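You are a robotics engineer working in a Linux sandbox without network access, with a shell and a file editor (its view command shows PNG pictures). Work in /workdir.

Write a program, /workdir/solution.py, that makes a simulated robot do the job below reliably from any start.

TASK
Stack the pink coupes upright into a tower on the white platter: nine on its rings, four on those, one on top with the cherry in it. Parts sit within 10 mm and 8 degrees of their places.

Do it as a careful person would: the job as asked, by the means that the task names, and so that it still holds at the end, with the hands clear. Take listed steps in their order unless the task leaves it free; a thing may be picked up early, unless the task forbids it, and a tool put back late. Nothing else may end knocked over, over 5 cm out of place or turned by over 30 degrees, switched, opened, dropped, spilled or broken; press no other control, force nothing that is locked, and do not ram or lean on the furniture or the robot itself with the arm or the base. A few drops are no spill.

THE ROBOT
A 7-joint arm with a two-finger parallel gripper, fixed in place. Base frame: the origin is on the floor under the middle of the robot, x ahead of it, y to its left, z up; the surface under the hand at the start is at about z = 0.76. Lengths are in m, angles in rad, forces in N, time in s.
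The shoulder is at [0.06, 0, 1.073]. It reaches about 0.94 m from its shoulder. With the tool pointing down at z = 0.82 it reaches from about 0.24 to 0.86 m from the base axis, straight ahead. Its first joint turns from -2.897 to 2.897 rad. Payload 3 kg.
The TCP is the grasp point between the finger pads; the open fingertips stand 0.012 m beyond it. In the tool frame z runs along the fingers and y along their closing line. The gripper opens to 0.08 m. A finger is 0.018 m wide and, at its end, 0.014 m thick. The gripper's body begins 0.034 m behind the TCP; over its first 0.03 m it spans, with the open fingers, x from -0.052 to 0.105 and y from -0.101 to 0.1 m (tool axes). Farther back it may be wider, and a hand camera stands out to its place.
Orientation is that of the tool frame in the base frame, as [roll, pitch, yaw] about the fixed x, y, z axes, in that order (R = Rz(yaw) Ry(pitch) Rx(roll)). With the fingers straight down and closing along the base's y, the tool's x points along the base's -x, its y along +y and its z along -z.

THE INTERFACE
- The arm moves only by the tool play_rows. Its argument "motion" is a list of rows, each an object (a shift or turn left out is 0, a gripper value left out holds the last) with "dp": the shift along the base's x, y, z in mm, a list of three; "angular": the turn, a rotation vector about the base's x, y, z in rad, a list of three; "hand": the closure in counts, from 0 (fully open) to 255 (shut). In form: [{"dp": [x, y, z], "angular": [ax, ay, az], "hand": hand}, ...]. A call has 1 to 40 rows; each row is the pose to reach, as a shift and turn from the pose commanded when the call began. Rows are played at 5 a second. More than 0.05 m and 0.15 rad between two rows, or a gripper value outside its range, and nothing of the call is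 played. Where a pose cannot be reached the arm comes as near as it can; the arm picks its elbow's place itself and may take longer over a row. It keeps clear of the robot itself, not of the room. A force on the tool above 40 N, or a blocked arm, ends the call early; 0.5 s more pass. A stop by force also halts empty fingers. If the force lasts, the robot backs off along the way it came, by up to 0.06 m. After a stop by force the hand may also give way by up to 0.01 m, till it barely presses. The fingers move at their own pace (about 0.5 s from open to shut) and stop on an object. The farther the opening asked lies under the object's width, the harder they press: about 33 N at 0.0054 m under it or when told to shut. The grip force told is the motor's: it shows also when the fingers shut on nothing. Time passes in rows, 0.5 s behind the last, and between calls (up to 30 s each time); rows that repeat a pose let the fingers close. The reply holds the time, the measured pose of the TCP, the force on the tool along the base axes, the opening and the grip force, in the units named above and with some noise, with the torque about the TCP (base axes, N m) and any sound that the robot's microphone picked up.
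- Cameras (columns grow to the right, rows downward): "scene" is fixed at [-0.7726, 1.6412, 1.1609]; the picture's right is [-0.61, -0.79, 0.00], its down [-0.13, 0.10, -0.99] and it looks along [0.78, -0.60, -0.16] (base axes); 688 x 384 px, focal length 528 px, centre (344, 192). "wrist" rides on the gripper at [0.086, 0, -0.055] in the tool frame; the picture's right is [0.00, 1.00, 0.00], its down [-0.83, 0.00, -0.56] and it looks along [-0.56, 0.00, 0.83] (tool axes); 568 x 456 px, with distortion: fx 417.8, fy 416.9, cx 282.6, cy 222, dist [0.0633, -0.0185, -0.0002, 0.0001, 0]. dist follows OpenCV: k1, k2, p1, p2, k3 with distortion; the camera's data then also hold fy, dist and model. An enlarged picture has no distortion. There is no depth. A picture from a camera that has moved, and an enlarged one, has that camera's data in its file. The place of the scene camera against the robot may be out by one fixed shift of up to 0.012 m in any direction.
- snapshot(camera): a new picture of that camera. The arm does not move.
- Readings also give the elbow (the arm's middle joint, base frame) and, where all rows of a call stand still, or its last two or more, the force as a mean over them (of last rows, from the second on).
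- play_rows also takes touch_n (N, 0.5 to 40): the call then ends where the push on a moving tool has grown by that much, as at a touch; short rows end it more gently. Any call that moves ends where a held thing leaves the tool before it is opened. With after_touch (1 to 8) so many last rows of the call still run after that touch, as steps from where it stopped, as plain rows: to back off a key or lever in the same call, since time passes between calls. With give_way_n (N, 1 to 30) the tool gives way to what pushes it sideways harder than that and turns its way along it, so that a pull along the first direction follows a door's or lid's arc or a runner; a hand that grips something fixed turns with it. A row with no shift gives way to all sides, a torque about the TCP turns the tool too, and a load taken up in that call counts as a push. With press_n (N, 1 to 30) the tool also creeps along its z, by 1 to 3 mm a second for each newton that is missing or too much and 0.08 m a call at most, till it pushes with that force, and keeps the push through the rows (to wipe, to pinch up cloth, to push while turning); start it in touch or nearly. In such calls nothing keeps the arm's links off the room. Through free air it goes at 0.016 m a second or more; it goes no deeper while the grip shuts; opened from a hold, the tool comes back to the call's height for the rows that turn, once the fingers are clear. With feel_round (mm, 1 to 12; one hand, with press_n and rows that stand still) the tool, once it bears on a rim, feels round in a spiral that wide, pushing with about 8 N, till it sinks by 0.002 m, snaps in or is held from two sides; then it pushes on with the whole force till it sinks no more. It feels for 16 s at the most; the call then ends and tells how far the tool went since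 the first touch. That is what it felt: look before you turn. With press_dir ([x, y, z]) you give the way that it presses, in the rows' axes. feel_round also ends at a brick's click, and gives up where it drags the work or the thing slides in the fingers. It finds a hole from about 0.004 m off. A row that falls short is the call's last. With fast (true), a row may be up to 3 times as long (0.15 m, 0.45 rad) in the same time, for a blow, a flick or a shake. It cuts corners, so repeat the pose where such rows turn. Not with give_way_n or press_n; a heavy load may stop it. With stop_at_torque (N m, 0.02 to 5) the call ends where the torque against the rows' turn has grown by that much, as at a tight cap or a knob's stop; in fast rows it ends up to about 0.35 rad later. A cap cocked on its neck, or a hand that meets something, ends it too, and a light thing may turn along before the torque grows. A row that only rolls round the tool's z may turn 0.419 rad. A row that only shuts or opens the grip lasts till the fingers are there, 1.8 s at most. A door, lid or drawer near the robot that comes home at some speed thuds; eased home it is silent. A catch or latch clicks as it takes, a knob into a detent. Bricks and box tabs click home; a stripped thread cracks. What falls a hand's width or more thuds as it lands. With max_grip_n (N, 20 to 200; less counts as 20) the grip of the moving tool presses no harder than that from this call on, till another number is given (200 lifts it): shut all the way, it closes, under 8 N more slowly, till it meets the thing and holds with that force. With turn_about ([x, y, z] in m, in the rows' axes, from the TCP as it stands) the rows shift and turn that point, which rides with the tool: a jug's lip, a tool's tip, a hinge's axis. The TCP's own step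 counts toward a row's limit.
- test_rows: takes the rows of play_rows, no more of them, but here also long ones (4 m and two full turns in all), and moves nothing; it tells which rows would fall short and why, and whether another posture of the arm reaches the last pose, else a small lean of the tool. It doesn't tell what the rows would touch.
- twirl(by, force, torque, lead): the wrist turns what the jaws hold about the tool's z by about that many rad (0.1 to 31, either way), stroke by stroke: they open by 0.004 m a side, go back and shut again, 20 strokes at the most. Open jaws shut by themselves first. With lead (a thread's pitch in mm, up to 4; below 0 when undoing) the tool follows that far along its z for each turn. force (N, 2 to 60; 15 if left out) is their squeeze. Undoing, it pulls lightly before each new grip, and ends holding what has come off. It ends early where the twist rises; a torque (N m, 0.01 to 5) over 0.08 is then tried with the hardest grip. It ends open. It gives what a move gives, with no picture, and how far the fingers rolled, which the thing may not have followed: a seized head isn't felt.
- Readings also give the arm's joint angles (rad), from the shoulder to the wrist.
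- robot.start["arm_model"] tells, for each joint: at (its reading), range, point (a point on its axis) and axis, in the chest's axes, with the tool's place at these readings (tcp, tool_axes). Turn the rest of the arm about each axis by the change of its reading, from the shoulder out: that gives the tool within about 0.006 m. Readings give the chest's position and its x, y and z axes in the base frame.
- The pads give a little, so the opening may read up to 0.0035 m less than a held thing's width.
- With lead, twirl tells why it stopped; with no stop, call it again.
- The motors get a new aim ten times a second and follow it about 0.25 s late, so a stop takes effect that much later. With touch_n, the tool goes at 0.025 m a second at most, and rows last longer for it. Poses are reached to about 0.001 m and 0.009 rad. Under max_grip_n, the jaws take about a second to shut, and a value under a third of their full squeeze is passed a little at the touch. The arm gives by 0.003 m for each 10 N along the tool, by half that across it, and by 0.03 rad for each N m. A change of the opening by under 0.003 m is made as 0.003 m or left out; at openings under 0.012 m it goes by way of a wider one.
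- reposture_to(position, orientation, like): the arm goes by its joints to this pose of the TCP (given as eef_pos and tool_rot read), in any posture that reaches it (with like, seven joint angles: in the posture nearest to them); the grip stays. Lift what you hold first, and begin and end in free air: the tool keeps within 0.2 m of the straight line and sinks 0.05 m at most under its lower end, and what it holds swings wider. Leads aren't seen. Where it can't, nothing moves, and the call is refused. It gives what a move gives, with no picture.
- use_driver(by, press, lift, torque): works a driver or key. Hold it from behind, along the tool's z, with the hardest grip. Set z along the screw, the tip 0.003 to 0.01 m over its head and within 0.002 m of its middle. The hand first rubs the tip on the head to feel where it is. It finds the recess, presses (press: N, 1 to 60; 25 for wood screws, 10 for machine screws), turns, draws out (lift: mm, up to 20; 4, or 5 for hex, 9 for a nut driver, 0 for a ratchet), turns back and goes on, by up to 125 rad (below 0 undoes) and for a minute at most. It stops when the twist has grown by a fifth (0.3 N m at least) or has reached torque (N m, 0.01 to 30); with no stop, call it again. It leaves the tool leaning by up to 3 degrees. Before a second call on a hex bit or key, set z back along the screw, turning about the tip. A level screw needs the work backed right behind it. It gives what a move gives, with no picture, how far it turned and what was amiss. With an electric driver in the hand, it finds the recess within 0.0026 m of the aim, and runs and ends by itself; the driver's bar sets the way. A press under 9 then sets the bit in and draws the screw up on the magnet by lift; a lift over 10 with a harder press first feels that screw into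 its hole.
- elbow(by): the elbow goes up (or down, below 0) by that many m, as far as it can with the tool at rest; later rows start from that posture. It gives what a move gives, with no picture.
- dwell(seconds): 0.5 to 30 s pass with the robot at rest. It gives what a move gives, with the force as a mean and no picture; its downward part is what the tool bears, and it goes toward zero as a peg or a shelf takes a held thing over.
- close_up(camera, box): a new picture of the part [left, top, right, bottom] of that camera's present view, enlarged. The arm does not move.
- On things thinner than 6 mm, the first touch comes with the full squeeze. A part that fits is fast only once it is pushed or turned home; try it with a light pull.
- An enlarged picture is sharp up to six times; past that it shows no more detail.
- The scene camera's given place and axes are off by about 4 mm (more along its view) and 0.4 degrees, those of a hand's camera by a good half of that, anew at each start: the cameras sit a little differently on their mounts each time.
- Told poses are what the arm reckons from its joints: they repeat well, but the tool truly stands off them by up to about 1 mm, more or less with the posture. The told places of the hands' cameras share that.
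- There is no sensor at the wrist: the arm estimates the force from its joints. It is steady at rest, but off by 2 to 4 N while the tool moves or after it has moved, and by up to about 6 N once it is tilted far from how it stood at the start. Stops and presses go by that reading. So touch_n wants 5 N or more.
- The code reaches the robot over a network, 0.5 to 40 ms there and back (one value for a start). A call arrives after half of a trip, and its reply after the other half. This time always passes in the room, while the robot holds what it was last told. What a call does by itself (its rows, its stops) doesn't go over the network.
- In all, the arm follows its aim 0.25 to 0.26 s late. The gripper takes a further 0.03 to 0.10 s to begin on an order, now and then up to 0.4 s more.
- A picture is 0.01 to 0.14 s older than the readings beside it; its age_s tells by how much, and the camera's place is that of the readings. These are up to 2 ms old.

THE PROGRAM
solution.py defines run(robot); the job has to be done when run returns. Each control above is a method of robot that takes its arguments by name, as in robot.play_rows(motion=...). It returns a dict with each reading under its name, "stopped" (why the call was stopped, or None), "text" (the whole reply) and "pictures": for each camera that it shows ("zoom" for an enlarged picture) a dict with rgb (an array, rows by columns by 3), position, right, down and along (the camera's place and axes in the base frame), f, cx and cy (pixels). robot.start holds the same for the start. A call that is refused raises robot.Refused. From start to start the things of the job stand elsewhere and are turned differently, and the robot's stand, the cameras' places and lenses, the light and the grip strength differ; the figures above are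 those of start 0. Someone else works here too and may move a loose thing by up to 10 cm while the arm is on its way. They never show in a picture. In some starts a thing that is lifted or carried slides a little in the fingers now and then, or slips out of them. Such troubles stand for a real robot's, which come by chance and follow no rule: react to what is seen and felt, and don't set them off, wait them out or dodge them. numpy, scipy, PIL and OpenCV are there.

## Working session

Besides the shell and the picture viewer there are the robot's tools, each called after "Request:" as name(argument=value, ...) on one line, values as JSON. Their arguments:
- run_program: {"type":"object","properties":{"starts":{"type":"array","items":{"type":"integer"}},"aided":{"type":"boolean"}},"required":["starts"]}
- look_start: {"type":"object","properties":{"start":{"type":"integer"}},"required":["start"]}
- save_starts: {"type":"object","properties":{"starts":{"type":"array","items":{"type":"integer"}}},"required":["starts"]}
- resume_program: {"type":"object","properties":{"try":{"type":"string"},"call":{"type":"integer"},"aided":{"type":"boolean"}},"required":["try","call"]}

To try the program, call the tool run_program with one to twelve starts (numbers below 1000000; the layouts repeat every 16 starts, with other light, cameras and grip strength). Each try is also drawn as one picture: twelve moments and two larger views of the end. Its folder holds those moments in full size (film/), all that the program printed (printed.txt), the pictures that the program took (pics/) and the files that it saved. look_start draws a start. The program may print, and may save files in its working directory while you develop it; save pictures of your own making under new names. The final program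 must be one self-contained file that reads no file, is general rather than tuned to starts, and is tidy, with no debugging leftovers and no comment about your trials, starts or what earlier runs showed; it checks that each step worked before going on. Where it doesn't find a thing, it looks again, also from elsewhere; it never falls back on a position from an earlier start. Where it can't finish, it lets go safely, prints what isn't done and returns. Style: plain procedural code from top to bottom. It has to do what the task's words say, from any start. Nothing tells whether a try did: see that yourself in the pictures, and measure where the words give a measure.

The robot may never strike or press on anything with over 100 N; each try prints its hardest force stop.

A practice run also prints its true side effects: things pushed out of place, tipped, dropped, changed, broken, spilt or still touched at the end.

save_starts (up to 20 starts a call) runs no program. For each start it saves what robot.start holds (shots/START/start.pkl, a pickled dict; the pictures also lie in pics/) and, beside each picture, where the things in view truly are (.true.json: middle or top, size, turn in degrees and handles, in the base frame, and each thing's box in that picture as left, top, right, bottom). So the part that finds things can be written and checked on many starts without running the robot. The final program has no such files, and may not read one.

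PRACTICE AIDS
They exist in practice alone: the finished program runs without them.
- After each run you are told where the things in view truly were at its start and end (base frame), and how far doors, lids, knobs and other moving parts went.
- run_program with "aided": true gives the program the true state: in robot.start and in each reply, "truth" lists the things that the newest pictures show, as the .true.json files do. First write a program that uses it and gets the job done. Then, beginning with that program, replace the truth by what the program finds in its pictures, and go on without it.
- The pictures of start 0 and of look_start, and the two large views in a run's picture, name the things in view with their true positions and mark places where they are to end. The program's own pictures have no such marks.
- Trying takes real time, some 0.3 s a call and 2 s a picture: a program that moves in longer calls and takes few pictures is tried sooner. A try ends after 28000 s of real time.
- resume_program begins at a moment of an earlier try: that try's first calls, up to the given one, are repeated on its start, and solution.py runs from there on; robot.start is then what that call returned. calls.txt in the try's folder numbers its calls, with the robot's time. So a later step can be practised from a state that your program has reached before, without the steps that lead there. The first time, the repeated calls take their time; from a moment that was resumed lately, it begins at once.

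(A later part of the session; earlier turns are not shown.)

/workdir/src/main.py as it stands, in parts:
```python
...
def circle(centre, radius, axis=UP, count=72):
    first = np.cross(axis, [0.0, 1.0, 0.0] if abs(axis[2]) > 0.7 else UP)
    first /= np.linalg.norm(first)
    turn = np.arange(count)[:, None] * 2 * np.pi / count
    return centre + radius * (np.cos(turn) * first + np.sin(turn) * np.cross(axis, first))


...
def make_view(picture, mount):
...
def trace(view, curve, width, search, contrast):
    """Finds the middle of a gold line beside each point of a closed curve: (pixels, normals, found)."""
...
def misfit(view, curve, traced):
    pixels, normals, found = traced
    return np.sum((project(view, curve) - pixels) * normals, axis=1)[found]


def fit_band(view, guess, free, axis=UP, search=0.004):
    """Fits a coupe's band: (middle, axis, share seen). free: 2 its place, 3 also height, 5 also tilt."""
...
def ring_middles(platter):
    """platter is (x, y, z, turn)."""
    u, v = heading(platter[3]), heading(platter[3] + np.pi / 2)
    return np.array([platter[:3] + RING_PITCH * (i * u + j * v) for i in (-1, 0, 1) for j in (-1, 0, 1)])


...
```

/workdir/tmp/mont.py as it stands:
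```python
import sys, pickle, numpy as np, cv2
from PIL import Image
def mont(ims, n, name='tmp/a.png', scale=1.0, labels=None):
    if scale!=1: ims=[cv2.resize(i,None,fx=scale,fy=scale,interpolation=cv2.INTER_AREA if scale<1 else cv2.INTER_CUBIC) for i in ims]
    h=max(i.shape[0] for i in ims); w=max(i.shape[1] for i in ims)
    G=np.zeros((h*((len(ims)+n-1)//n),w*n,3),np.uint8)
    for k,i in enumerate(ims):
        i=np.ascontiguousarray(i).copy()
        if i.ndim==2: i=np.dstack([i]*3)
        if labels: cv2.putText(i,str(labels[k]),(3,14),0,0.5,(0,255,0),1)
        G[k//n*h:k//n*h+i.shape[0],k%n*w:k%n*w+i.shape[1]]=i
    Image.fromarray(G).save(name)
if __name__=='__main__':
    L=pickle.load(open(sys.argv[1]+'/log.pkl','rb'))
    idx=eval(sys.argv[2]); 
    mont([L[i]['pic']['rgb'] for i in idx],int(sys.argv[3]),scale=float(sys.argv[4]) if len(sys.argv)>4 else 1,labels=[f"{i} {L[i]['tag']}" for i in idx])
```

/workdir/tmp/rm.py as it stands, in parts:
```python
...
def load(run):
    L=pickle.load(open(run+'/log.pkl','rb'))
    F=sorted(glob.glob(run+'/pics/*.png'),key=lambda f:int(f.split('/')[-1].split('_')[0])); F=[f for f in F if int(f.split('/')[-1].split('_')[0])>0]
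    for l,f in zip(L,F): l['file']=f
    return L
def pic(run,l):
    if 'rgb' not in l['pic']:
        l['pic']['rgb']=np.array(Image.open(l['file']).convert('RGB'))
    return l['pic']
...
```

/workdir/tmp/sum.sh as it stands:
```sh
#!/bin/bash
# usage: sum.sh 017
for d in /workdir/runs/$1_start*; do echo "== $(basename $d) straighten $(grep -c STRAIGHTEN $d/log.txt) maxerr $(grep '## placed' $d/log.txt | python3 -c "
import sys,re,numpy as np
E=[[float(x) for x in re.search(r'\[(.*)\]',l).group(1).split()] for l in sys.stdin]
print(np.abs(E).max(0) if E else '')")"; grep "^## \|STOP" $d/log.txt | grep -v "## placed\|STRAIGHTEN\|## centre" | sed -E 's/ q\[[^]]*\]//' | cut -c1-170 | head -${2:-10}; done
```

Request:
run_program(starts=[2,6,13,14,27,17,19,20], aided=true)

```text
start 2: the program ran to its end; ended at 611 s after 362 calls; force stops 0; side effects: none; picture: runs/018_start2/film.png
truly, at the start (base frame, m): white platter middle [0.425, 0.541, 0.767], turned -40.0 degrees; pink coupe glass middle [-0.004, 0.763, 0.807], turned -45.0 degrees; pink coupe glass middle [0.121, 0.753, 0.807], turned 133.0 degrees; pink coupe glass middle [0.121, 0.639, 0.807], turned -45.0 degrees; pink coupe glass middle [0.183, 0.576, 0.807], turned -45.0 degrees; pink coupe glass middle [0.079, 0.839, 0.807], turned 136.0 degrees; pink coupe glass middle [0.189, 0.706, 0.807], turned -45.0 degrees; pink coupe glass middle [0.251, 0.644, 0.807], turned -45.0 degrees; pink coupe glass middle [0.525, 0.234, 0.807], turned -45.0 degrees; pink coupe glass middle [0.588, 0.172, 0.807], turned -45.0 degrees; pink coupe glass middle [0.65, 0.11, 0.807], turned -45.0 degrees; pink coupe glass middle [0.531, 0.364, 0.807], turned -45.0 degrees; pink coupe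 glass middle [0.593, 0.302, 0.807], turned -45.0 degrees; pink coupe glass middle [0.655, 0.24, 0.807], turned -45.0 degrees; pink coupe glass middle [0.718, 0.177, 0.807], turned -45.0 degrees; cocktail cherry middle [0.476, 0.313, 0.775], turned 55.0 degrees
truly, at the end (base frame, m): white platter middle [0.425, 0.541, 0.767], turned -40.0 degrees; pink coupe glass middle [0.429, 0.495, 0.892], turned -45.0 degrees; pink coupe glass middle [0.378, 0.538, 0.892], turned 142.0 degrees; pink coupe glass middle [0.382, 0.49, 0.807], turned -36.0 degrees; pink coupe glass middle [0.376, 0.584, 0.807], turned -28.0 degrees; pink coupe glass middle [0.426, 0.541, 0.976], turned 142.0 degrees; pink coupe glass middle [0.472, 0.544, 0.892], turned -50.0 degrees; pink coupe glass middle [0.433, 0.447, 0.807], turned -29.0 degrees; pink coupe glass middle [0.418, 0.635, 0.807], turned 44.0 degrees; pink coupe glass middle [0.469, 0.594, 0.807], turned 41.0 degrees; pink coupe glass middle [0.426, 0.542, 0.807], turned 39.0 degrees; pink coupe glass middle [0.519, 0.55, 0.807], turned 42.0 degrees; pink coupe glass middle [0.332, 0.534, 0.807], turned 40.0 degrees; pink coupe glass middle [0.476, 0.499, 0.807], turned 42.0 degrees; pink coupe glass middle [0.422, 0.589, 0.892], turned 35.0 degrees; cocktail cherry middle [0.426, 0.539, 1.0], turned 59.0 degrees
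The tower stands, with the cherry in the top coupe.

start 6: the program ran to its end; ended at 655 s after 408 calls; force stops 0; side effects: none; picture: runs/018_start6/film.png
truly, at the start (base frame, m): white platter middle [0.339, 0.453, 0.767], turned -45.0 degrees; pink coupe glass middle [-0.108, 0.658, 0.807], turned -48.0 degrees; pink coupe glass middle [-0.066, 0.582, 0.807], turned -153.0 degrees; pink coupe glass middle [0.01, 0.528, 0.807], turned -48.0 degrees; pink coupe glass middle [0.07, 0.463, 0.807], turned -48.0 degrees; pink coupe glass middle [-0.041, 0.703, 0.807], turned 48.0 degrees; pink coupe glass middle [0.066, 0.6, 0.807], turned 91.0 degrees; pink coupe glass middle [0.141, 0.528, 0.807], turned -48.0 degrees; pink coupe glass middle [0.423, 0.13, 0.807], turned -47.0 degrees; pink coupe glass middle [0.483, 0.066, 0.807], turned -47.0 degrees; pink coupe glass middle [0.543, 0.002, 0.807], turned -47.0 degrees; pink coupe glass middle [0.432, 0.26, 0.807], turned -47.0 degrees; pink coupe glass middle [0.493, 0.196, 0.807], turned -47.0 degrees; pink coupe glass middle [0.553, 0.132, 0.807], turned -47.0 degrees; pink coupe glass middle [0.613, 0.068, 0.807], turned -47.0 degrees; cocktail cherry middle [0.344, 0.2, 0.775], turned -53.0 degrees
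truly, at the end (base frame, m): white platter middle [0.339, 0.453, 0.767], turned -45.0 degrees; pink coupe glass middle [0.339, 0.406, 0.892], turned -37.0 degrees; pink coupe glass middle [0.386, 0.455, 0.892], turned -166.0 degrees; pink coupe glass middle [0.293, 0.407, 0.807], turned -53.0 degrees; pink coupe glass middle [0.432, 0.453, 0.807], turned -44.0 degrees; pink coupe glass middle [0.34, 0.452, 0.976], turned 40.0 degrees; pink coupe glass middle [0.292, 0.453, 0.892], turned 91.0 degrees; pink coupe glass middle [0.339, 0.359, 0.807], turned -39.0 degrees; pink coupe glass middle [0.338, 0.546, 0.807], turned 21.0 degrees; pink coupe glass middle [0.386, 0.501, 0.807], turned 34.0 degrees; pink coupe glass middle [0.247, 0.455, 0.807], turned 44.0 degrees; pink coupe glass middle [0.293, 0.5, 0.807], turned 34.0 degrees; pink coupe glass middle [0.34, 0.454, 0.807], turned 34.0 degrees; pink coupe glass middle [0.386, 0.407, 0.807], turned 33.0 degrees; pink coupe glass middle [0.339, 0.5, 0.892], turned 37.0 degrees; cocktail cherry middle [0.341, 0.452, 1.0], turned 45.0 degrees
A coupe slipped out of the fingers.
A coupe slipped out of the fingers.
A coupe slipped out of the fingers.
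The tower stands, with the cherry in the top coupe.

start 13: the program ran to its end; ended at 615 s after 386 calls; force stops 0; side effects: none; picture: runs/018_start13/film.png
truly, at the start (base frame, m): white platter middle [0.303, 0.563, 0.767], turned -47.0 degrees; pink coupe glass middle [-0.104, 0.809, 0.807], turned -45.0 degrees; pink coupe glass middle [-0.041, 0.747, 0.807], turned -45.0 degrees; pink coupe glass middle [0.021, 0.685, 0.807], turned -45.0 degrees; pink coupe glass middle [0.084, 0.623, 0.807], turned -45.0 degrees; pink coupe glass middle [0.008, 0.838, 0.807], turned -178.0 degrees; pink coupe glass middle [0.089, 0.754, 0.807], turned -45.0 degrees; pink coupe glass middle [0.152, 0.692, 0.807], turned -45.0 degrees; pink coupe glass middle [0.412, 0.274, 0.807], turned -65.0 degrees; pink coupe glass middle [0.475, 0.197, 0.807], turned -45.0 degrees; pink coupe glass middle [0.537, 0.135, 0.807], turned -45.0 degrees; pink coupe glass middle [0.417, 0.389, 0.807], turned -45.0 degrees; pink coupe glass middle [0.479, 0.327, 0.807], turned -45.0 degrees; pink coupe glass middle [0.542, 0.265, 0.807], turned -45.0 degrees; pink coupe glass middle [0.605, 0.204, 0.807], turned -45.0 degrees; cocktail cherry middle [0.37, 0.333, 0.775], turned 10.0 degrees
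truly, at the end (base frame, m): white platter middle [0.303, 0.563, 0.767], turned -47.0 degrees; pink coupe glass middle [0.301, 0.515, 0.892], turned -58.0 degrees; pink coupe glass middle [0.256, 0.567, 0.892], turned -54.0 degrees; pink coupe glass middle [0.3, 0.471, 0.807], turned -50.0 degrees; pink coupe glass middle [0.254, 0.519, 0.807], turned -45.0 degrees; pink coupe glass middle [0.303, 0.564, 0.976], turned 177.0 degrees; pink coupe glass middle [0.35, 0.562, 0.892], turned -55.0 degrees; pink coupe glass middle [0.305, 0.61, 0.892], turned -40.0 degrees; pink coupe glass middle [0.307, 0.658, 0.807], turned -16.0 degrees; pink coupe glass middle [0.353, 0.61, 0.807], turned 32.0 degrees; pink coupe glass middle [0.259, 0.614, 0.807], turned 27.0 degrees; pink coupe glass middle [0.396, 0.559, 0.807], turned -34.0 degrees; pink coupe glass middle [0.304, 0.565, 0.807], turned 36.0 degrees; pink coupe glass middle [0.211, 0.568, 0.807], turned 35.0 degrees; pink coupe glass middle [0.349, 0.516, 0.807], turned 23.0 degrees; cocktail cherry middle [0.304, 0.565, 1.0], turned 30.0 degrees
A coupe slipped out of the fingers.
The tower stands, with the cherry in the top coupe.

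start 14: the program ran to its end; ended at 571 s after 354 calls; force stops 0; side effects: none; picture: runs/018_start14/film.png
truly, at the start (base frame, m): white platter middle [0.342, 0.598, 0.767], turned -41.0 degrees; pink coupe glass middle [-0.085, 0.828, 0.807], turned -44.0 degrees; pink coupe glass middle [-0.021, 0.767, 0.807], turned -44.0 degrees; pink coupe glass middle [0.042, 0.706, 0.807], turned -44.0 degrees; pink coupe glass middle [0.106, 0.645, 0.807], turned -44.0 degrees; pink coupe glass middle [0.036, 0.83, 0.807], turned 49.0 degrees; pink coupe glass middle [0.109, 0.776, 0.807], turned -44.0 degrees; pink coupe glass middle [0.191, 0.712, 0.807], turned 160.0 degrees; pink coupe glass middle [0.474, 0.307, 0.807], turned 43.0 degrees; pink coupe glass middle [0.517, 0.243, 0.807], turned -45.0 degrees; pink coupe glass middle [0.579, 0.181, 0.807], turned -45.0 degrees; pink coupe glass middle [0.46, 0.435, 0.807], turned -45.0 degrees; pink coupe glass middle [0.522, 0.373, 0.807], turned -45.0 degrees; pink coupe glass middle [0.597, 0.317, 0.807], turned 130.0 degrees; pink coupe glass middle [0.647, 0.248, 0.807], turned -45.0 degrees; cocktail cherry middle [0.41, 0.372, 0.775], turned 45.0 degrees
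truly, at the end (base frame, m): white platter middle [0.342, 0.598, 0.767], turned -41.0 degrees; pink coupe glass middle [0.344, 0.551, 0.892], turned -49.0 degrees; pink coupe glass middle [0.337, 0.644, 0.892], turned -45.0 degrees; pink coupe glass middle [0.298, 0.548, 0.807], turned -41.0 degrees; pink coupe glass middle [0.391, 0.555, 0.807], turned -36.0 degrees; pink coupe glass middle [0.295, 0.594, 0.892], turned 57.0 degrees; pink coupe glass middle [0.388, 0.601, 0.892], turned -36.0 degrees; pink coupe glass middle [0.348, 0.504, 0.807], turned 175.0 degrees; pink coupe glass middle [0.334, 0.691, 0.807], turned 56.0 degrees; pink coupe glass middle [0.383, 0.65, 0.807], turned 36.0 degrees; pink coupe glass middle [0.29, 0.642, 0.807], turned 30.0 degrees; pink coupe glass middle [0.434, 0.605, 0.807], turned -28.0 degrees; pink coupe glass middle [0.34, 0.598, 0.807], turned 20.0 degrees; pink coupe glass middle [0.574, 0.396, 0.792], turned -178.0 degrees; pink coupe glass middle [0.248, 0.592, 0.807], turned 27.0 degrees; cocktail cherry middle [0.41, 0.372, 0.775], turned 45.0 degrees
A coupe slipped out of the fingers.
Not done: no further standing coupe was found. 13 of 14 coupes are stacked, and the cherry is not in the top one.

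start 27: the program ran to its end; ended at 658 s after 405 calls; force stops 0; side effects: ch cherry is still touched; picture: runs/018_start27/film.png
truly, at the start (base frame, m): white platter middle [0.328, 0.588, 0.767], turned -48.0 degrees; pink coupe glass middle [-0.11, 0.798, 0.807], turned -45.0 degrees; pink coupe glass middle [-0.047, 0.736, 0.807], turned -45.0 degrees; pink coupe glass middle [0.015, 0.674, 0.807], turned -45.0 degrees; pink coupe glass middle [0.077, 0.612, 0.807], turned -45.0 degrees; pink coupe glass middle [0.021, 0.804, 0.807], turned -45.0 degrees; pink coupe glass middle [0.083, 0.742, 0.807], turned -45.0 degrees; pink coupe glass middle [0.145, 0.68, 0.807], turned -45.0 degrees; pink coupe glass middle [0.408, 0.281, 0.807], turned -114.0 degrees; pink coupe glass middle [0.486, 0.211, 0.807], turned -44.0 degrees; pink coupe glass middle [0.55, 0.15, 0.807], turned -44.0 degrees; pink coupe glass middle [0.425, 0.402, 0.807], turned -44.0 degrees; pink coupe glass middle [0.489, 0.341, 0.807], turned -44.0 degrees; pink coupe glass middle [0.552, 0.28, 0.807], turned -44.0 degrees; pink coupe glass middle [0.616, 0.219, 0.807], turned -44.0 degrees; cocktail cherry middle [0.359, 0.332, 0.776], turned -44.0 degrees
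truly, at the end (base frame, m): white platter middle [0.328, 0.588, 0.767], turned -48.0 degrees; pink coupe glass middle [0.328, 0.588, 0.976], turned -60.0 degrees; pink coupe glass middle [0.282, 0.592, 0.892], turned -56.0 degrees; pink coupe glass middle [0.323, 0.494, 0.807], turned -51.0 degrees; pink coupe glass middle [0.278, 0.543, 0.807], turned -47.0 degrees; pink coupe glass middle [0.326, 0.541, 0.892], turned -51.0 degrees; pink coupe glass middle [0.374, 0.585, 0.892], turned -46.0 degrees; pink coupe glass middle [0.33, 0.634, 0.892], turned -41.0 degrees; pink coupe glass middle [0.333, 0.681, 0.807], turned -66.0 degrees; pink coupe glass middle [0.378, 0.633, 0.807], turned 32.0 degrees; pink coupe glass middle [0.284, 0.638, 0.807], turned 26.0 degrees; pink coupe glass middle [0.422, 0.583, 0.807], turned -34.0 degrees; pink coupe glass middle [0.328, 0.588, 0.807], turned 35.0 degrees; pink coupe glass middle [0.235, 0.594, 0.807], turned 34.0 degrees; pink coupe glass middle [0.371, 0.539, 0.807], turned 22.0 degrees; cocktail cherry middle [-0.063, 0.36, 1.149], turned 38.0 degrees
Not done: the cherry was not found. 14 of 14 coupes are stacked, and the cherry is not in the top one.

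start 17: the program ran to its end; ended at 604 s after 369 calls; force stops 0; side effects: none; picture: runs/018_start17/film.png
truly, at the start (base frame, m): white platter middle [0.562, 0.125, 0.767], turned -91.0 degrees; pink coupe glass middle [0.391, 0.589, 0.807], turned -93.0 degrees; pink coupe glass middle [0.386, 0.502, 0.807], turned -93.0 degrees; pink coupe glass middle [0.381, 0.414, 0.807], turned -93.0 degrees; pink coupe glass middle [0.377, 0.326, 0.807], turned -93.0 degrees; pink coupe glass middle [0.496, 0.535, 0.807], turned 140.0 degrees; pink coupe glass middle [0.474, 0.443, 0.807], turned -17.0 degrees; pink coupe glass middle [0.472, 0.321, 0.807], turned -93.0 degrees; pink coupe glass middle [0.387, -0.156, 0.807], turned -90.0 degrees; pink coupe glass middle [0.387, -0.244, 0.807], turned -90.0 degrees; pink coupe glass middle [0.387, -0.332, 0.807], turned -90.0 degrees; pink coupe glass middle [0.483, -0.068, 0.807], turned -90.0 degrees; pink coupe glass middle [0.483, -0.156, 0.807], turned -90.0 degrees; pink coupe glass middle [0.483, -0.244, 0.807], turned -90.0 degrees; pink coupe glass middle [0.483, -0.332, 0.807], turned -90.0 degrees; cocktail cherry middle [0.376, -0.046, 0.775], turned 18.0 degrees
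truly, at the end (base frame, m): white platter middle [0.562, 0.125, 0.767], turned -91.0 degrees; pink coupe glass middle [0.53, 0.093, 0.892], turned -109.0 degrees; pink coupe glass middle [0.595, 0.094, 0.892], turned -105.0 degrees; pink coupe glass middle [0.495, 0.06, 0.807], turned -100.0 degrees; pink coupe glass middle [0.561, 0.125, 0.807], turned -93.0 degrees; pink coupe glass middle [0.562, 0.126, 0.976], turned 134.0 degrees; pink coupe glass middle [0.531, 0.16, 0.892], turned -20.0 degrees; pink coupe glass middle [0.496, 0.125, 0.807], turned -86.0 degrees; pink coupe glass middle [0.63, 0.191, 0.807], turned -10.0 degrees; pink coupe glass middle [0.629, 0.123, 0.807], turned -8.0 degrees; pink coupe glass middle [0.499, 0.193, 0.807], turned 0.0 degrees; pink coupe glass middle [0.564, 0.192, 0.807], turned -11.0 degrees; pink coupe glass middle [0.628, 0.058, 0.807], turned -21.0 degrees; pink coupe glass middle [0.562, 0.059, 0.807], turned -10.0 degrees; pink coupe glass middle [0.598, 0.159, 0.892], turned -7.0 degrees; cocktail cherry middle [0.563, 0.125, 1.0], turned 115.0 degrees
The tower stands, with the cherry in the top coupe.

start 19: the program ran to its end; ended at 593 s after 358 calls; force stops 0; side effects: none; picture: runs/018_start19/film.png
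truly, at the start (base frame, m): white platter middle [0.51, 0.561, 0.767], turned -41.0 degrees; pink coupe glass middle [0.07, 0.768, 0.807], turned -45.0 degrees; pink coupe glass middle [0.132, 0.706, 0.807], turned -45.0 degrees; pink coupe glass middle [0.195, 0.644, 0.807], turned -45.0 degrees; pink coupe glass middle [0.257, 0.582, 0.807], turned -45.0 degrees; pink coupe glass middle [0.147, 0.833, 0.807], turned -65.0 degrees; pink coupe glass middle [0.262, 0.712, 0.807], turned -45.0 degrees; pink coupe glass middle [0.325, 0.65, 0.807], turned -45.0 degrees; pink coupe glass middle [0.599, 0.236, 0.807], turned -44.0 degrees; pink coupe glass middle [0.662, 0.175, 0.807], turned -44.0 degrees; pink coupe glass middle [0.726, 0.114, 0.807], turned -44.0 degrees; pink coupe glass middle [0.581, 0.358, 0.807], turned -6.0 degrees; pink coupe glass middle [0.665, 0.305, 0.807], turned -44.0 degrees; pink coupe glass middle [0.729, 0.245, 0.807], turned -44.0 degrees; pink coupe glass middle [0.792, 0.184, 0.807], turned -44.0 degrees; cocktail cherry middle [0.535, 0.297, 0.776], turned -44.0 degrees
truly, at the end (base frame, m): white platter middle [0.51, 0.561, 0.767], turned -41.0 degrees; pink coupe glass middle [0.512, 0.515, 0.892], turned -41.0 degrees; pink coupe glass middle [0.515, 0.468, 0.807], turned -36.0 degrees; pink coupe glass middle [0.509, 0.561, 0.807], turned -36.0 degrees; pink coupe glass middle [0.554, 0.61, 0.807], turned -33.0 degrees; pink coupe glass middle [0.51, 0.561, 0.976], turned -56.0 degrees; pink coupe glass middle [0.556, 0.563, 0.892], turned -26.0 degrees; pink coupe glass middle [0.466, 0.513, 0.807], turned -34.0 degrees; pink coupe glass middle [0.504, 0.656, 0.807], turned 41.0 degrees; pink coupe glass middle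 [0.461, 0.606, 0.807], turned 39.0 degrees; pink coupe glass middle [0.417, 0.557, 0.807], turned 40.0 degrees; pink coupe glass middle [0.603, 0.565, 0.807], turned 53.0 degrees; pink coupe glass middle [0.561, 0.518, 0.807], turned 38.0 degrees; pink coupe glass middle [0.508, 0.609, 0.892], turned 40.0 degrees; pink coupe glass middle [0.464, 0.559, 0.892], turned 35.0 degrees
The tower stands, with the cherry in the top coupe.

start 20: the program ran to its end; ended at 3022 s after 1856 calls; force stops 0; side effects: none; picture: runs/018_start20/film.png
truly, at the start (base frame, m): white platter middle [0.559, -0.304, 0.767], turned -135.0 degrees; pink coupe glass middle [0.764, 0.142, 0.807], turned -138.0 degrees; pink coupe glass middle [0.698, 0.083, 0.807], turned -138.0 degrees; pink coupe glass middle [0.633, 0.024, 0.807], turned -138.0 degrees; pink coupe glass middle [0.567, -0.034, 0.807], turned -138.0 degrees; pink coupe glass middle [0.819, 0.062, 0.807], turned 169.0 degrees; pink coupe glass middle [0.696, -0.047, 0.807], turned -138.0 degrees; pink coupe glass middle [0.631, -0.106, 0.807], turned -138.0 degrees; pink coupe glass middle [0.234, -0.384, 0.807], turned -135.0 degrees; pink coupe glass middle [0.172, -0.446, 0.807], turned -135.0 degrees; pink coupe glass middle [0.11, -0.508, 0.807], turned -135.0 degrees; pink coupe glass middle [0.342, -0.366, 0.807], turned 158.0 degrees; pink coupe glass middle [0.302, -0.452, 0.807], turned -135.0 degrees; pink coupe glass middle [0.24, -0.514, 0.807], turned -135.0 degrees; pink coupe glass middle [0.177, -0.576, 0.807], turned -135.0 degrees; cocktail cherry middle [0.296, -0.322, 0.776], turned -135.0 degrees
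truly, at the end (base frame, m): white platter middle [0.559, -0.304, 0.767], turned -135.0 degrees; pink coupe glass middle [0.764, 0.142, 0.807], turned -138.0 degrees; pink coupe glass middle [0.698, 0.083, 0.807], turned -138.0 degrees; pink coupe glass middle [0.633, 0.024, 0.807], turned -138.0 degrees; pink coupe glass middle [0.567, -0.034, 0.807], turned -138.0 degrees; pink coupe glass middle [0.819, 0.062, 0.807], turned 169.0 degrees; pink coupe glass middle [0.696, -0.047, 0.807], turned -138.0 degrees; pink coupe glass middle [0.631, -0.106, 0.807], turned -138.0 degrees; pink coupe glass middle [0.206, -0.389, 0.81], turned -122.0 degrees; pink coupe glass middle [0.172, -0.446, 0.807], turned -135.0 degrees; pink coupe glass middle [0.109, -0.509, 0.807], turned -135.0 degrees; pink coupe glass middle [0.287, -0.395, 0.807], turned 168.0 degrees; pink coupe glass middle [0.297, -0.456, 0.807], turned -126.0 degrees; pink coupe glass middle [0.24, -0.514, 0.807], turned -135.0 degrees; pink coupe glass middle [0.177, -0.576, 0.807], turned -135.0 degrees; cocktail cherry middle [0.296, -0.322, 0.776], turned -135.0 degrees
Not done: too many attempts failed. 0 of 14 coupes are stacked, and the cherry is not in the top one.
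```

```bash
cd /workdir
tmp/sum.sh 018 8 | cut -c1-150
```

```text
== 018_start13 straighten 0 maxerr [1.083 2.378 0.291]
76 travel<place_coupe<stack_coupe t123.9 p[0.5382, 0.1362, 0.9491] F[1.2, 0.2, 1.3] w0.0466 g0.0 STOP stopped in row 9: the held thing left the tool; 
## LOST
## cherry face 0.0 0.02
## in coupe 0.5319421 0.82614374
== 018_start14 straighten 0 maxerr [0.931 1.74  0.685]
142 travel<place_coupe<stack_coupe t234.8 p[0.5975, 0.3155, 0.9373] F[-1.3, -0.3, -0.3] w0.041 g0.1 STOP stopped in row 8: the held thing left the too
## LOST
== 018_start17 straighten 0 maxerr [1.957 2.871 0.959]
## cherry face -75.0 0.0132
## in coupe 0.6458403 0.92647433
== 018_start19 straighten 0 maxerr [1.198 1.382 0.956]
## cherry face 0.0 0.02
## in coupe 0.54903024 0.7587813
== 018_start2 straighten 1 maxerr [1.051 2.797 0.759]
## cherry face 15.0 0.0193
## in coupe 0.49793056 0.611151
== 018_start20 straighten 0 maxerr 
## PUT BACK
## PUT BACK
## PUT BACK
## PUT BACK
## PUT BACK
## PUT BACK
209 put_back<stack_coupe t350.3 p[0.2231, -0.385, 0.8418] F[-1.3, 2.4, 0.9] w0.061 g17.9 STOP stopped in row 15: the force on the tool changed by as m
## PUT BACK
== 018_start27 straighten 0 maxerr [0.92  1.518 0.749]
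## cherry face 0.0 0.02
## CHERRY NOT TAKEN
## cherry face -15.0 0.0197
375 take_cherry<add_cherry t615.9 p[0.3575, 0.3323, 0.7898] F[1.4, -2.1, 0.8] w0.0198 g1.2 STOP stopped in row 11: the force on the tool changed by as
## CHERRY NOT TAKEN
== 018_start6 straighten 1 maxerr [1.512 2.517 0.565]
107 travel<place_coupe<stack_coupe t166.2 p[0.0696, 0.4625, 0.9062] F[0.9, -1.4, -1.2] w0.0295 g0.1 STOP stopped in row 6: the held thing left the too
## LOST
118 travel<place_coupe<stack_coupe t180.2 p[0.0666, 0.4638, 0.9151] F[-0.1, 1.3, -0.3] w0.0475 g0.1 STOP stopped in row 6: the held thing left the too
## LOST
129 travel<place_coupe<stack_coupe t194.0 p[0.0695, 0.4671, 0.9018] F[2.1, -0.6, 0.0] w0.0299 g0.0 STOP stopped in row 5: the held thing left the tool
## LOST
147 place_coupe<stack_coupe t224.0 p[0.4331, 0.4529, 0.8421] F[-0.2, 0.6, 1.0] w0.0594 g18.0 STOP stopped in row 11: the force on the tool changed by 
## cherry face -75.0 0.0181
```

```bash
cd /workdir && sed -n 14,75p runs/018_start20/log.txt | cut -c1-200
```

```text
14 pic 5 look_from<find_platter
15 travel<go_to<look_from t24.4 p[0.4781, -0.2568, 0.9147] F[0.6, 0.2, 1.9] w0.08 g0.1 q[-0.78, 0.04, 0.22, 2.52, -0.03, 0.43, 0.03]  
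16 pic 6 look_from<find_platter
17 travel<go_to<look_out t28.7 p[0.4083, -0.089, 1.1632] F[-0.6, -0.3, 0.4] w0.08 g0.1 q[-0.62, -0.67, 0.29, 2.43, 0.18, 1.36, -0.18]  
18 pic 7 look_out<survey
19 travel<go_to<look_out t31.1 p[0.418, 0.0353, 1.1632] F[-0.8, 0.0, 0.8] w0.08 g0.0 q[-0.43, -0.7, 0.41, 2.42, 0.26, 1.39, -0.27]  
20 pic 8 look_out<survey
21 travel<go_to<look_out t35.0 p[0.2979, -0.2707, 1.1624] F[-1.6, 0.7, -1.0] w0.08 g0.1 q[-0.92, -0.64, 0.05, 2.44, 0.04, 1.34, -0.03]  
22 pic 9 look_out<survey
23 travel<go_to<look_out t37.3 p[0.1902, -0.3352, 1.163] F[-0.7, 0.5, -0.4] w0.08 g0.1 q[-1.11, -0.64, -0.07, 2.43, -0.04, 1.35, 0.04]  
24 pic 10 look_out<survey
25 travel<go_to<look_from t40.4 p[0.2234, -0.3554, 0.9474] F[-1.1, 1.2, 0.0] w0.08 g0.1 q[-1.12, -0.33, -0.02, 2.84, -0.09, 0.45, 0.26]  
26 pic 11 look_from<look_at_coupe<stack_coupe
27 set_opening<take_coupe<stack_coupe t41.8 p[0.2234, -0.3554, 0.9475] F[-1.1, 1.2, 0.1] w0.0739 g0.1 q[-1.12, -0.33, -0.02, 2.84, -0.09, 0.45, 0.26]  
28 travel<go_to<look_from t43.3 p[0.2309, -0.3852, 0.8994] F[-0.4, -0.2, 1.6] w0.0739 g0.0 q[-1.13, -0.09, -0.03, 2.77, -0.11, 0.29, 0.27]  
29 travel<go_to<look_from t44.4 p[0.2317, -0.3846, 0.8921] F[-2.0, 1.4, 0.3] w0.0739 g0.1 q[-1.13, -0.06, -0.03, 2.77, -0.12, 0.27, 0.28]  
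30 pic 12 look_from<take_coupe<stack_coupe
31 take_coupe<stack_coupe t48.0 p[0.23, -0.3857, 0.8411] F[-1.8, -0.7, 1.2] w0.0739 g0.1 q[-1.12, 0.11, -0.06, 2.76, -0.19, 0.1, 0.33]  
32 pic 13 take_coupe<stack_coupe
33 set_opening<take_coupe<stack_coupe t49.8 p[0.2302, -0.3857, 0.8412] F[-0.5, -0.5, 0.7] w0.061 g18.2 q[-1.12, 0.11, -0.07, 2.76, -0.2, 0.1, 0.34]  
34 travel<place_coupe<stack_coupe t52.3 p[0.23, -0.3858, 0.9499] F[-1.6, 0.7, 0.2] w0.061 g18.2 q[-1.16, -0.24, 0.01, 2.74, -0.07, 0.46, 0.24]  
35 travel<place_coupe<stack_coupe t56.6 p[0.622, -0.3031, 0.9492] F[-1.0, -0.2, 0.5] w0.061 g18.5 q[-0.79, 0.36, 0.3, 1.98, -0.02, 0.67, -0.56]  
36 pic 14 held_band<place_coupe<stack_coupe
## PUT BACK
37 travel<put_back<stack_coupe t61.0 p[0.2303, -0.3855, 0.9502] F[-0.2, -0.6, -0.6] w0.061 g17.5 q[-1.15, -0.24, 0.0, 2.74, -0.05, 0.47, 0.21]  
38 travel<put_back<stack_coupe t63.1 p[0.2307, -0.3863, 0.8656] F[-0.9, 1.9, -0.1] w0.061 g17.9 q[-1.17, 0.03, 0.0, 2.76, -0.15, 0.18, 0.3]  
39 put_back<stack_coupe t66.6 p[0.2299, -0.3853, 0.8416] F[-1.4, -0.3, 0.9] w0.061 g17.8 q[-1.16, 0.11, -0.03, 2.76, -0.2, 0.1, 0.34]  
40 set_opening<back_off<put_back t67.8 p[0.2298, -0.3853, 0.8416] F[-1.4, -0.1, 1.4] w0.0739 g0.1 q[-1.16, 0.11, -0.03, 2.76, -0.2, 0.1, 0.34]  
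41 back_off<put_back<stack_coupe t69.5 p[0.229, -0.3799, 0.8708] F[-0.5, -0.6, 0.3] w0.0739 g0.0 q[-1.16, -0.01, -0.01, 2.78, -0.14, 0.19, 0.3]  
42 travel<straighten_arm<stack_coupe t70.8 p[0.2288, -0.3799, 0.8997] F[-0.4, -0.2, 0.5] w0.0739 g0.2 q[-1.15, -0.1, -0.01, 2.79, -0.1, 0.29, 0.26]  
43 travel<straighten_arm<stack_coupe t74.7 p[0.3836, -0.1994, 1.163] F[-1.7, 1.4, 0.6] w0.0739 g0.1 q[-0.76, -0.58, 0.17, 2.39, 0.09, 1.33, -0.09]  
44 straighten_arm<stack_coupe t75.6 p[0.3837, -0.1992, 1.1629] F[-2.3, 0.9, 0.0] w0.0739 g0.0 q[-0.89, -0.59, 0.27, 2.38, 0.16, 1.34, -0.15]  
45 travel<go_to<look_out t76.8 p[0.3834, -0.1995, 1.1629] F[-2.0, 0.5, 0.0] w0.0739 g0.0 q[-0.89, -0.59, 0.27, 2.38, 0.15, 1.34, -0.15]  
46 pic 15 look_out<find_platter<stack_coupe
47 travel<straighten_arm<find_platter t77.9 p[0.3856, -0.1963, 1.163] F[-1.7, 0.3, 0.2] w0.0739 g0.1 q[-0.88, -0.59, 0.27, 2.38, 0.16, 1.34, -0.15]  
48 straighten_arm<find_platter<stack_coupe t78.6 p[0.3856, -0.1962, 1.1631] F[-1.5, 1.2, -0.2] w0.0739 g0.0 q[-0.91, -0.6, 0.29, 2.38, 0.17, 1.34, -0.16]  
49 travel<go_to<look_from t81.2 p[0.4836, -0.2553, 1.0148] F[-1.5, 0.3, 0.0] w0.0739 g0.0 q[-0.92, -0.1, 0.38, 2.33, 0.04, 0.9, -0.03]  
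50 pic 16 look_from<find_platter<stack_coupe
51 travel<go_to<look_from t84.1 p[0.4934, -0.3257, 0.9654] F[-0.1, 0.1, 1.7] w0.0739 g0.0 q[-0.95, 0.13, 0.31, 2.21, -0.05, 0.82, -0.96]  
52 pic 17 look_from<find_platter<stack_coupe
53 travel<go_to<look_from t87.2 p[0.5353, -0.2856, 0.9647] F[-1.1, 0.0, 0.7] w0.0739 g0.0 q[-0.83, 0.32, 0.32, 1.9, -0.1, 1.24, 0.07]  
54 pic 18 look_from<find_platter<stack_coupe
55 travel<go_to<look_from t90.3 p[0.5511, -0.2328, 0.9651] F[-0.6, 0.1, 2.2] w0.0739 g0.0 q[-0.7, 0.13, 0.26, 2.21, -0.04, 0.81, 1.03]  
56 pic 19 look_from<find_platter<stack_coupe
57 travel<go_to<look_from t93.5 p[0.4834, -0.2552, 0.9149] F[-1.2, 0.5, 0.5] w0.0739 g0.2 q[-0.79, 0.05, 0.24, 2.52, -0.02, 0.42, 0.02]  
58 pic 20 look_from<find_platter<stack_coupe
59 travel<go_to<look_from t97.5 p[0.223, -0.3556, 0.9474] F[-1.2, 0.5, -0.9] w0.0739 g0.1 q[-1.17, -0.33, 0.04, 2.84, -0.05, 0.46, 0.23]  
60 pic 21 look_from<look_at_coupe<stack_coupe
61 set_opening<take_coupe<stack_coupe t98.7 p[0.2232, -0.3556, 0.9473] F[-1.2, 0.6, -1.0] w0.0739 g0.1 q[-1.17, -0.33, 0.04, 2.84, -0.05, 0.46, 0.23]  
62 travel<go_to<look_from t100.2 p[0.2291, -0.3845, 0.8993] F[-1.1, 0.3, 4.0] w0.0739 g0.0 q[-1.2, -0.09, 0.04, 2.77, -0.09, 0.29, 0.26]  
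63 travel<go_to<look_from t101.3 p[0.2292, -0.3848, 0.8911] F[0.2, -0.2, 3.0] w0.0739 g0.1 q[-1.2, -0.06, 0.04, 2.77, -0.11, 0.26, 0.28]  
64 pic 22 look_from<take_coupe<stack_coupe
65 take_coupe<stack_coupe t104.9 p[0.2284, -0.3846, 0.8412] F[-1.8, 0.6, 0.5] w0.0739 g0.1 q[-1.19, 0.11, -0.0, 2.76, -0.24, 0.1, 0.37]  
66 pic 23 take_coupe<stack_coupe
67 set_opening<take_coupe<stack_coupe t106.5 p[0.2285, -0.3846, 0.8413] F[-1.6, 0.7, 0.4] w0.061 g17.7 q[-1.19, 0.11, -0.01, 2.76, -0.24, 0.1, 0.37]  
68 travel<place_coupe<stack_coupe t109.0 p[0.2284, -0.3846, 0.9496] F[-1.1, 0.3, -0.2] w0.061 g18.1 q[-1.23, -0.24, 0.08, 2.75, -0.03, 0.46, 0.21]  
69 travel<place_coupe<stack_coupe t113.3 p[0.6219, -0.3029, 0.9493] F[-1.2, 0.0, 0.0] w0.061 g17.5 q[-0.84, 0.36, 0.34, 1.98, -0.04, 0.67, -0.55]  
70 pic 24 held_band<place_coupe<stack_coupe
## PUT BACK
71 travel<put_back<stack_coupe t117.7 p[0.2281, -0.3841, 0.949] F[-1.1, 2.2, 0.7] w0.061 g18.3 q[-1.21, -0.24, 0.06, 2.75, -0.04, 0.47, 0.21]  
72 travel<put_back<stack_coupe t119.8 p[0.2286, -0.3851, 0.8664] F[-1.1, 0.2, 1.0] w0.061 g18.1 q[-1.23, 0.02, 0.05, 2.77, -0.12, 0.18, 0.28]  
73 put_back<stack_coupe t123.3 p[0.2281, -0.3846, 0.8419] F[-1.7, 1.9, 0.2] w0.061 g17.7 q[-1.21, 0.11, 0.01, 2.76, -0.26, 0.11, 0.39]  
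```

```bash
cd /workdir && cat tmp/rm.py; python3 tmp/rm.py runs/018_start20 "[3,14,24,13]" 2 1
```

```text
import sys,pickle,glob; sys.path.insert(0,'tmp')
import numpy as np
from PIL import Image
from mont import mont
def load(run):
    L=pickle.load(open(run+'/log.pkl','rb'))
    F=sorted(glob.glob(run+'/pics/*.png'),key=lambda f:int(f.split('/')[-1].split('_')[0])); F=[f for f in F if int(f.split('/')[-1].split('_')[0])>0]
    for l,f in zip(L,F): l['file']=f
    return L
def pic(run,l):
    if 'rgb' not in l['pic']:
        l['pic']['rgb']=np.array(Image.open(l['file']).convert('RGB'))
    return l['pic']
if __name__=='__main__':
    run=sys.argv[1]; L=load(run); idx=eval(sys.argv[2])
    mont([pic(run,L[i])['rgb'] for i in idx],int(sys.argv[3]),scale=float(sys.argv[4]) if len(sys.argv)>4 else 1,labels=[f"{i} {L[i]['tag'][-28:]}" for i in idx])
```

View /workdir/tmp/a.png

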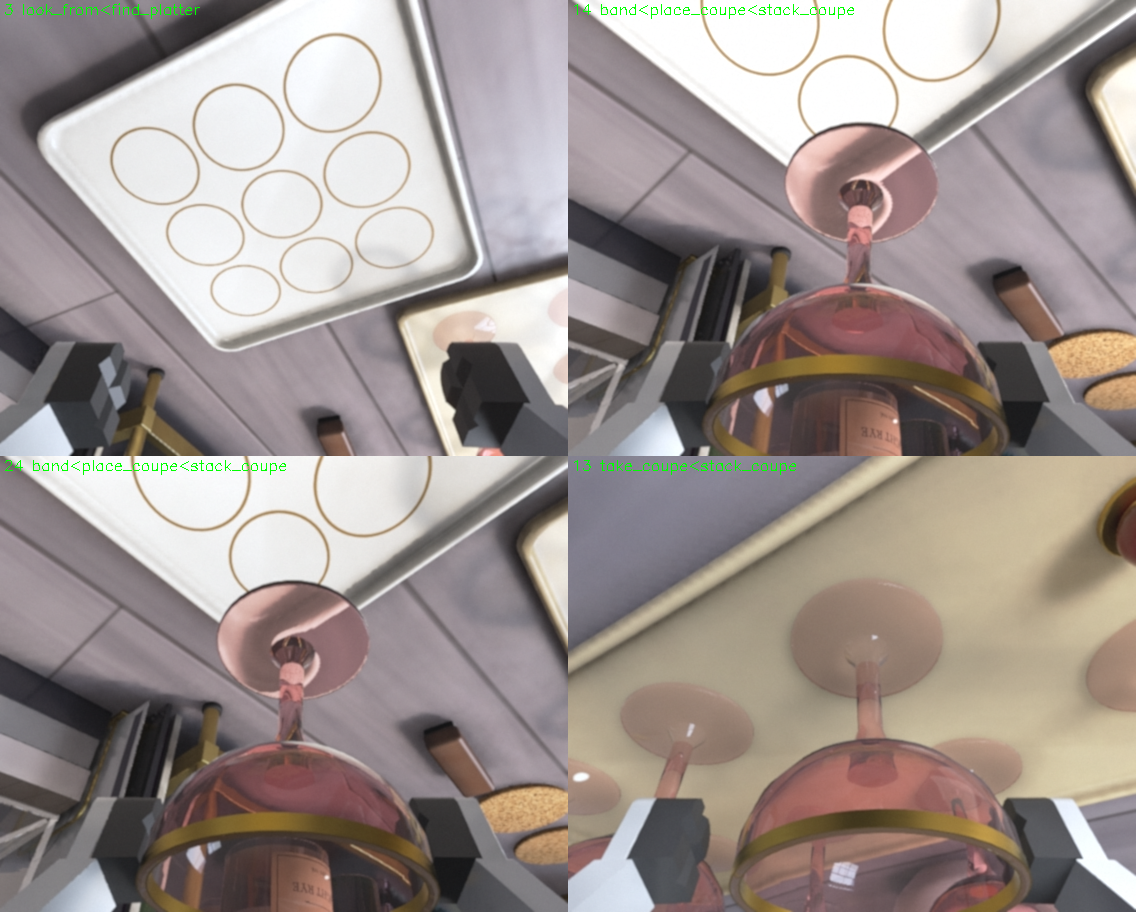

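```bash
cd /workdir && cat > tmp/d20.py <<'E'
import sys; sys.path.insert(0,'tmp'); sys.path.insert(0,'src')
from rm import *
import main as M
from scipy.spatial.transform import Rotation
np.set_printoptions(precision=4,suppress=True,linewidth=200)
run='runs/018_start20'; L=load(run); job=pickle.load(open(run+'/job.pkl','rb'))
print(job['platter'],job['mount'],len(job['midline']))
for i in (14,24,34):
    l=L[i]; v=M.make_view(pic(run,l),l['mount'])
    place=np.array(l['r']['eef_pos']); axes=Rotation.from_euler('xyz',l['r']['tool_rot']).as_matrix()
    g=place-0.006*axes[:,2]
    print(l['tag'],[ (M.fit_band(v,g-s*M.UP,5)) for s in (0,)])
    lines=[(M.circle(m,M.RING_RADIUS),0.0016) for m in M.ring_middles(job['platter'])]
    print([int(np.sum(np.abs(M.misfit(v,c,M.trace(v,c,w,0.003,0.04)))<3)) for c,w in lines])
E
python3 tmp/d20.py
```

```text
[ 0.5578 -0.3062  0.7658  2.4047] [-0.0091 -0.0014 -0.0033 -0.0064  0.0257 -0.0308] 53
held_band<place_coupe<stack_coupe [(array([ 0.6203, -0.3088,  0.955 ]), array([ 0.0189, -0.0244,  0.9995]), np.float64(0.4861111111111111))]
[5, 5, 0, 5, 0, 0, 0, 0, 0]
held_band<place_coupe<stack_coupe [(array([ 0.6211, -0.3082,  0.9543]), array([ 0.0199, -0.027 ,  0.9994]), np.float64(0.5277777777777778))]
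[4, 6, 0, 5, 0, 0, 0, 0, 0]
held_band<place_coupe<stack_coupe [(array([ 0.6208, -0.3083,  0.9551]), array([ 0.0091, -0.0064,  0.9999]), np.float64(0.5555555555555556))]
[5, 7, 0, 4, 0, 0, 0, 0, 0]
```

```bash
cd /workdir && cat > tmp/d20b.py <<'E'
import sys; sys.path.insert(0,'tmp'); sys.path.insert(0,'src')
from rm import *
import main as M
from scipy.spatial.transform import Rotation
np.set_printoptions(precision=4,suppress=True,linewidth=200)
for run in sorted(glob.glob('runs/01[78]*')):
    job=pickle.load(open(run+'/job.pkl','rb')); print(run,job['mount'],job.get('floor'))
run='runs/018_start20'; L=load(run)
last=None
for i,l in enumerate(L[:80]):
    if last is None or not np.allclose(l['mount'],last): print(i,l['tag'],l['mount']); last=l['mount']
for i in (0,1,2,3,4,5,6,14):
    p=pic(run,L[i]); v=M.make_view(p,np.zeros(6))
    place=np.array(L[i]['r']['eef_pos']); axes=Rotation.from_euler('xyz',L[i]['r']['tool_rot']).as_matrix()
    print(i,(v['at']-place)@axes,(axes.T@v['axes']).ravel(),p['f'],p['cx'],p['cy'],p.get('age_s'))
print([t for t in L[2]['truth'] if 'platter' in str(t)[:80]])
E
python3 tmp/d20b.py
```

```text
runs/017_start16 [ 0.0007 -0.0001 -0.001  -0.0031  0.0001  0.0007] 0.7648956525223055
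runs/017_start21 [ 0.0011  0.0003  0.0018  0.001  -0.0016  0.0001] 0.7650039692329114
runs/017_start24 [ 0.0022 -0.0025 -0.0029  0.0003 -0.0039 -0.0035] 0.765116329034213
runs/017_start25 [-0.0001  0.0003 -0.0016 -0.0002 -0.0006 -0.0002] 0.7650978612730979
runs/017_start26 [ 0.0024  0.0015 -0.0004 -0.0028 -0.0006 -0.0004] 0.7640541719262132
runs/017_start27 [0. 0. 0. 0. 0. 0.] 0.765
runs/017_start28 [-0.0024 -0.     -0.0016 -0.0031  0.0025  0.0032] 0.765310213194047
runs/017_start31 [-0.0015 -0.0038 -0.0047 -0.0054  0.0008 -0.0011] 0.7644241186305
runs/018_start13 [ 0.0004  0.0006  0.001  -0.0025  0.0034 -0.0017] 0.7657095616056353
runs/018_start14 [-0.0043  0.0001 -0.0009 -0.0042  0.0094 -0.0054] 0.7647750094336218
runs/018_start17 [-0.0031 -0.0009 -0.0025  0.0019  0.0038 -0.001 ] 0.7653896273952552
runs/018_start19 [ 0.0024  0.0001 -0.0009 -0.0025  0.0042 -0.    ] 0.764489461704316
runs/018_start2 [-0.0005 -0.0007 -0.0006 -0.0019 -0.0071  0.0079] 0.7639584637916983
runs/018_start20 [-0.0091 -0.0014 -0.0033 -0.0064  0.0257 -0.0308] 0.7657735260306476
runs/018_start27 [ 0.001  -0.0008  0.0048 -0.0008  0.0007  0.0079] 0.7646262676498684
runs/018_start6 [ 0.     -0.001  -0.0006 -0.0052  0.0059 -0.0011] 0.7652039953397192
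0 look_out<find_platter [0. 0. 0. 0. 0. 0.]
7 look_out<survey [-0.0093 -0.002  -0.0027 -0.0074  0.0268 -0.0313]
21 look_from<look_at_coupe<stack_coupe [-0.009  -0.0022 -0.0025 -0.0077  0.0257 -0.0291]
31 look_from<look_at_coupe<stack_coupe [-0.0092 -0.0013 -0.0033 -0.0063  0.0258 -0.0314]
41 look_from<look_at_coupe<stack_coupe [-0.0083 -0.0014 -0.0036 -0.0068  0.0226 -0.028 ]
51 look_from<look_at_coupe<stack_coupe [-0.0084 -0.0016 -0.0025 -0.0057  0.0232 -0.0271]
61 look_from<look_at_coupe<stack_coupe [-0.0088 -0.0012 -0.003  -0.0052  0.0249 -0.0321]
71 look_from<look_at_coupe<stack_coupe [-0.0091 -0.0024 -0.0025 -0.008   0.0258 -0.0292]
0 [ 0.0849  0.0002 -0.0539] [ 0.0012 -0.8257 -0.5641  1.      0.002  -0.0008  0.0018 -0.5641  0.8257] 417.8 282.6 222.0 0.12
1 [ 0.0846 -0.     -0.0539] [ 0.0017 -0.8268 -0.5624  1.      0.003  -0.0015  0.0029 -0.5624  0.8268] 417.8 282.6 222.0 0.111
2 [ 0.0848 -0.0004 -0.0543] [ 0.0007 -0.8272 -0.5619  1.      0.0022 -0.0019  0.0028 -0.5619  0.8272] 417.8 282.6 222.0 0.119
3 [ 0.0853 -0.0008 -0.054 ] [ 0.0015 -0.8282 -0.5604  1.      0.0012  0.0009 -0.     -0.5604  0.8282] 417.8 282.6 222.0 0.13
4 [ 0.0846 -0.0005 -0.0544] [ 0.0008 -0.8275 -0.5614  1.      0.0023 -0.002   0.003  -0.5614  0.8275] 417.8 282.6 222.0 0.108
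5 [ 0.0845  0.0006 -0.0542] [ 0.0013 -0.8263 -0.5632  1.      0.0025 -0.0014  0.0026 -0.5632  0.8263] 417.8 282.6 222.0 0.119
6 [ 0.0847 -0.0002 -0.0538] [ 0.001  -0.8275 -0.5615  1.      0.0021 -0.0013  0.0023 -0.5615  0.8275] 417.8 282.6 222.0 0.131
14 [ 0.0852 -0.001  -0.054 ] [ 0.0024 -0.8283 -0.5603  1.      0.0026  0.0005  0.001  -0.5603  0.8283] 417.8 282.6 222.0 0.128
[{'name': 'white platter', 'centre': [0.559, -0.304, 0.767], 'size': [0.24, 0.24, 0.014], 'yaw': -135.0, 'tilt': 0, 'foot_top_z': [0.76, 0.774]}]
```

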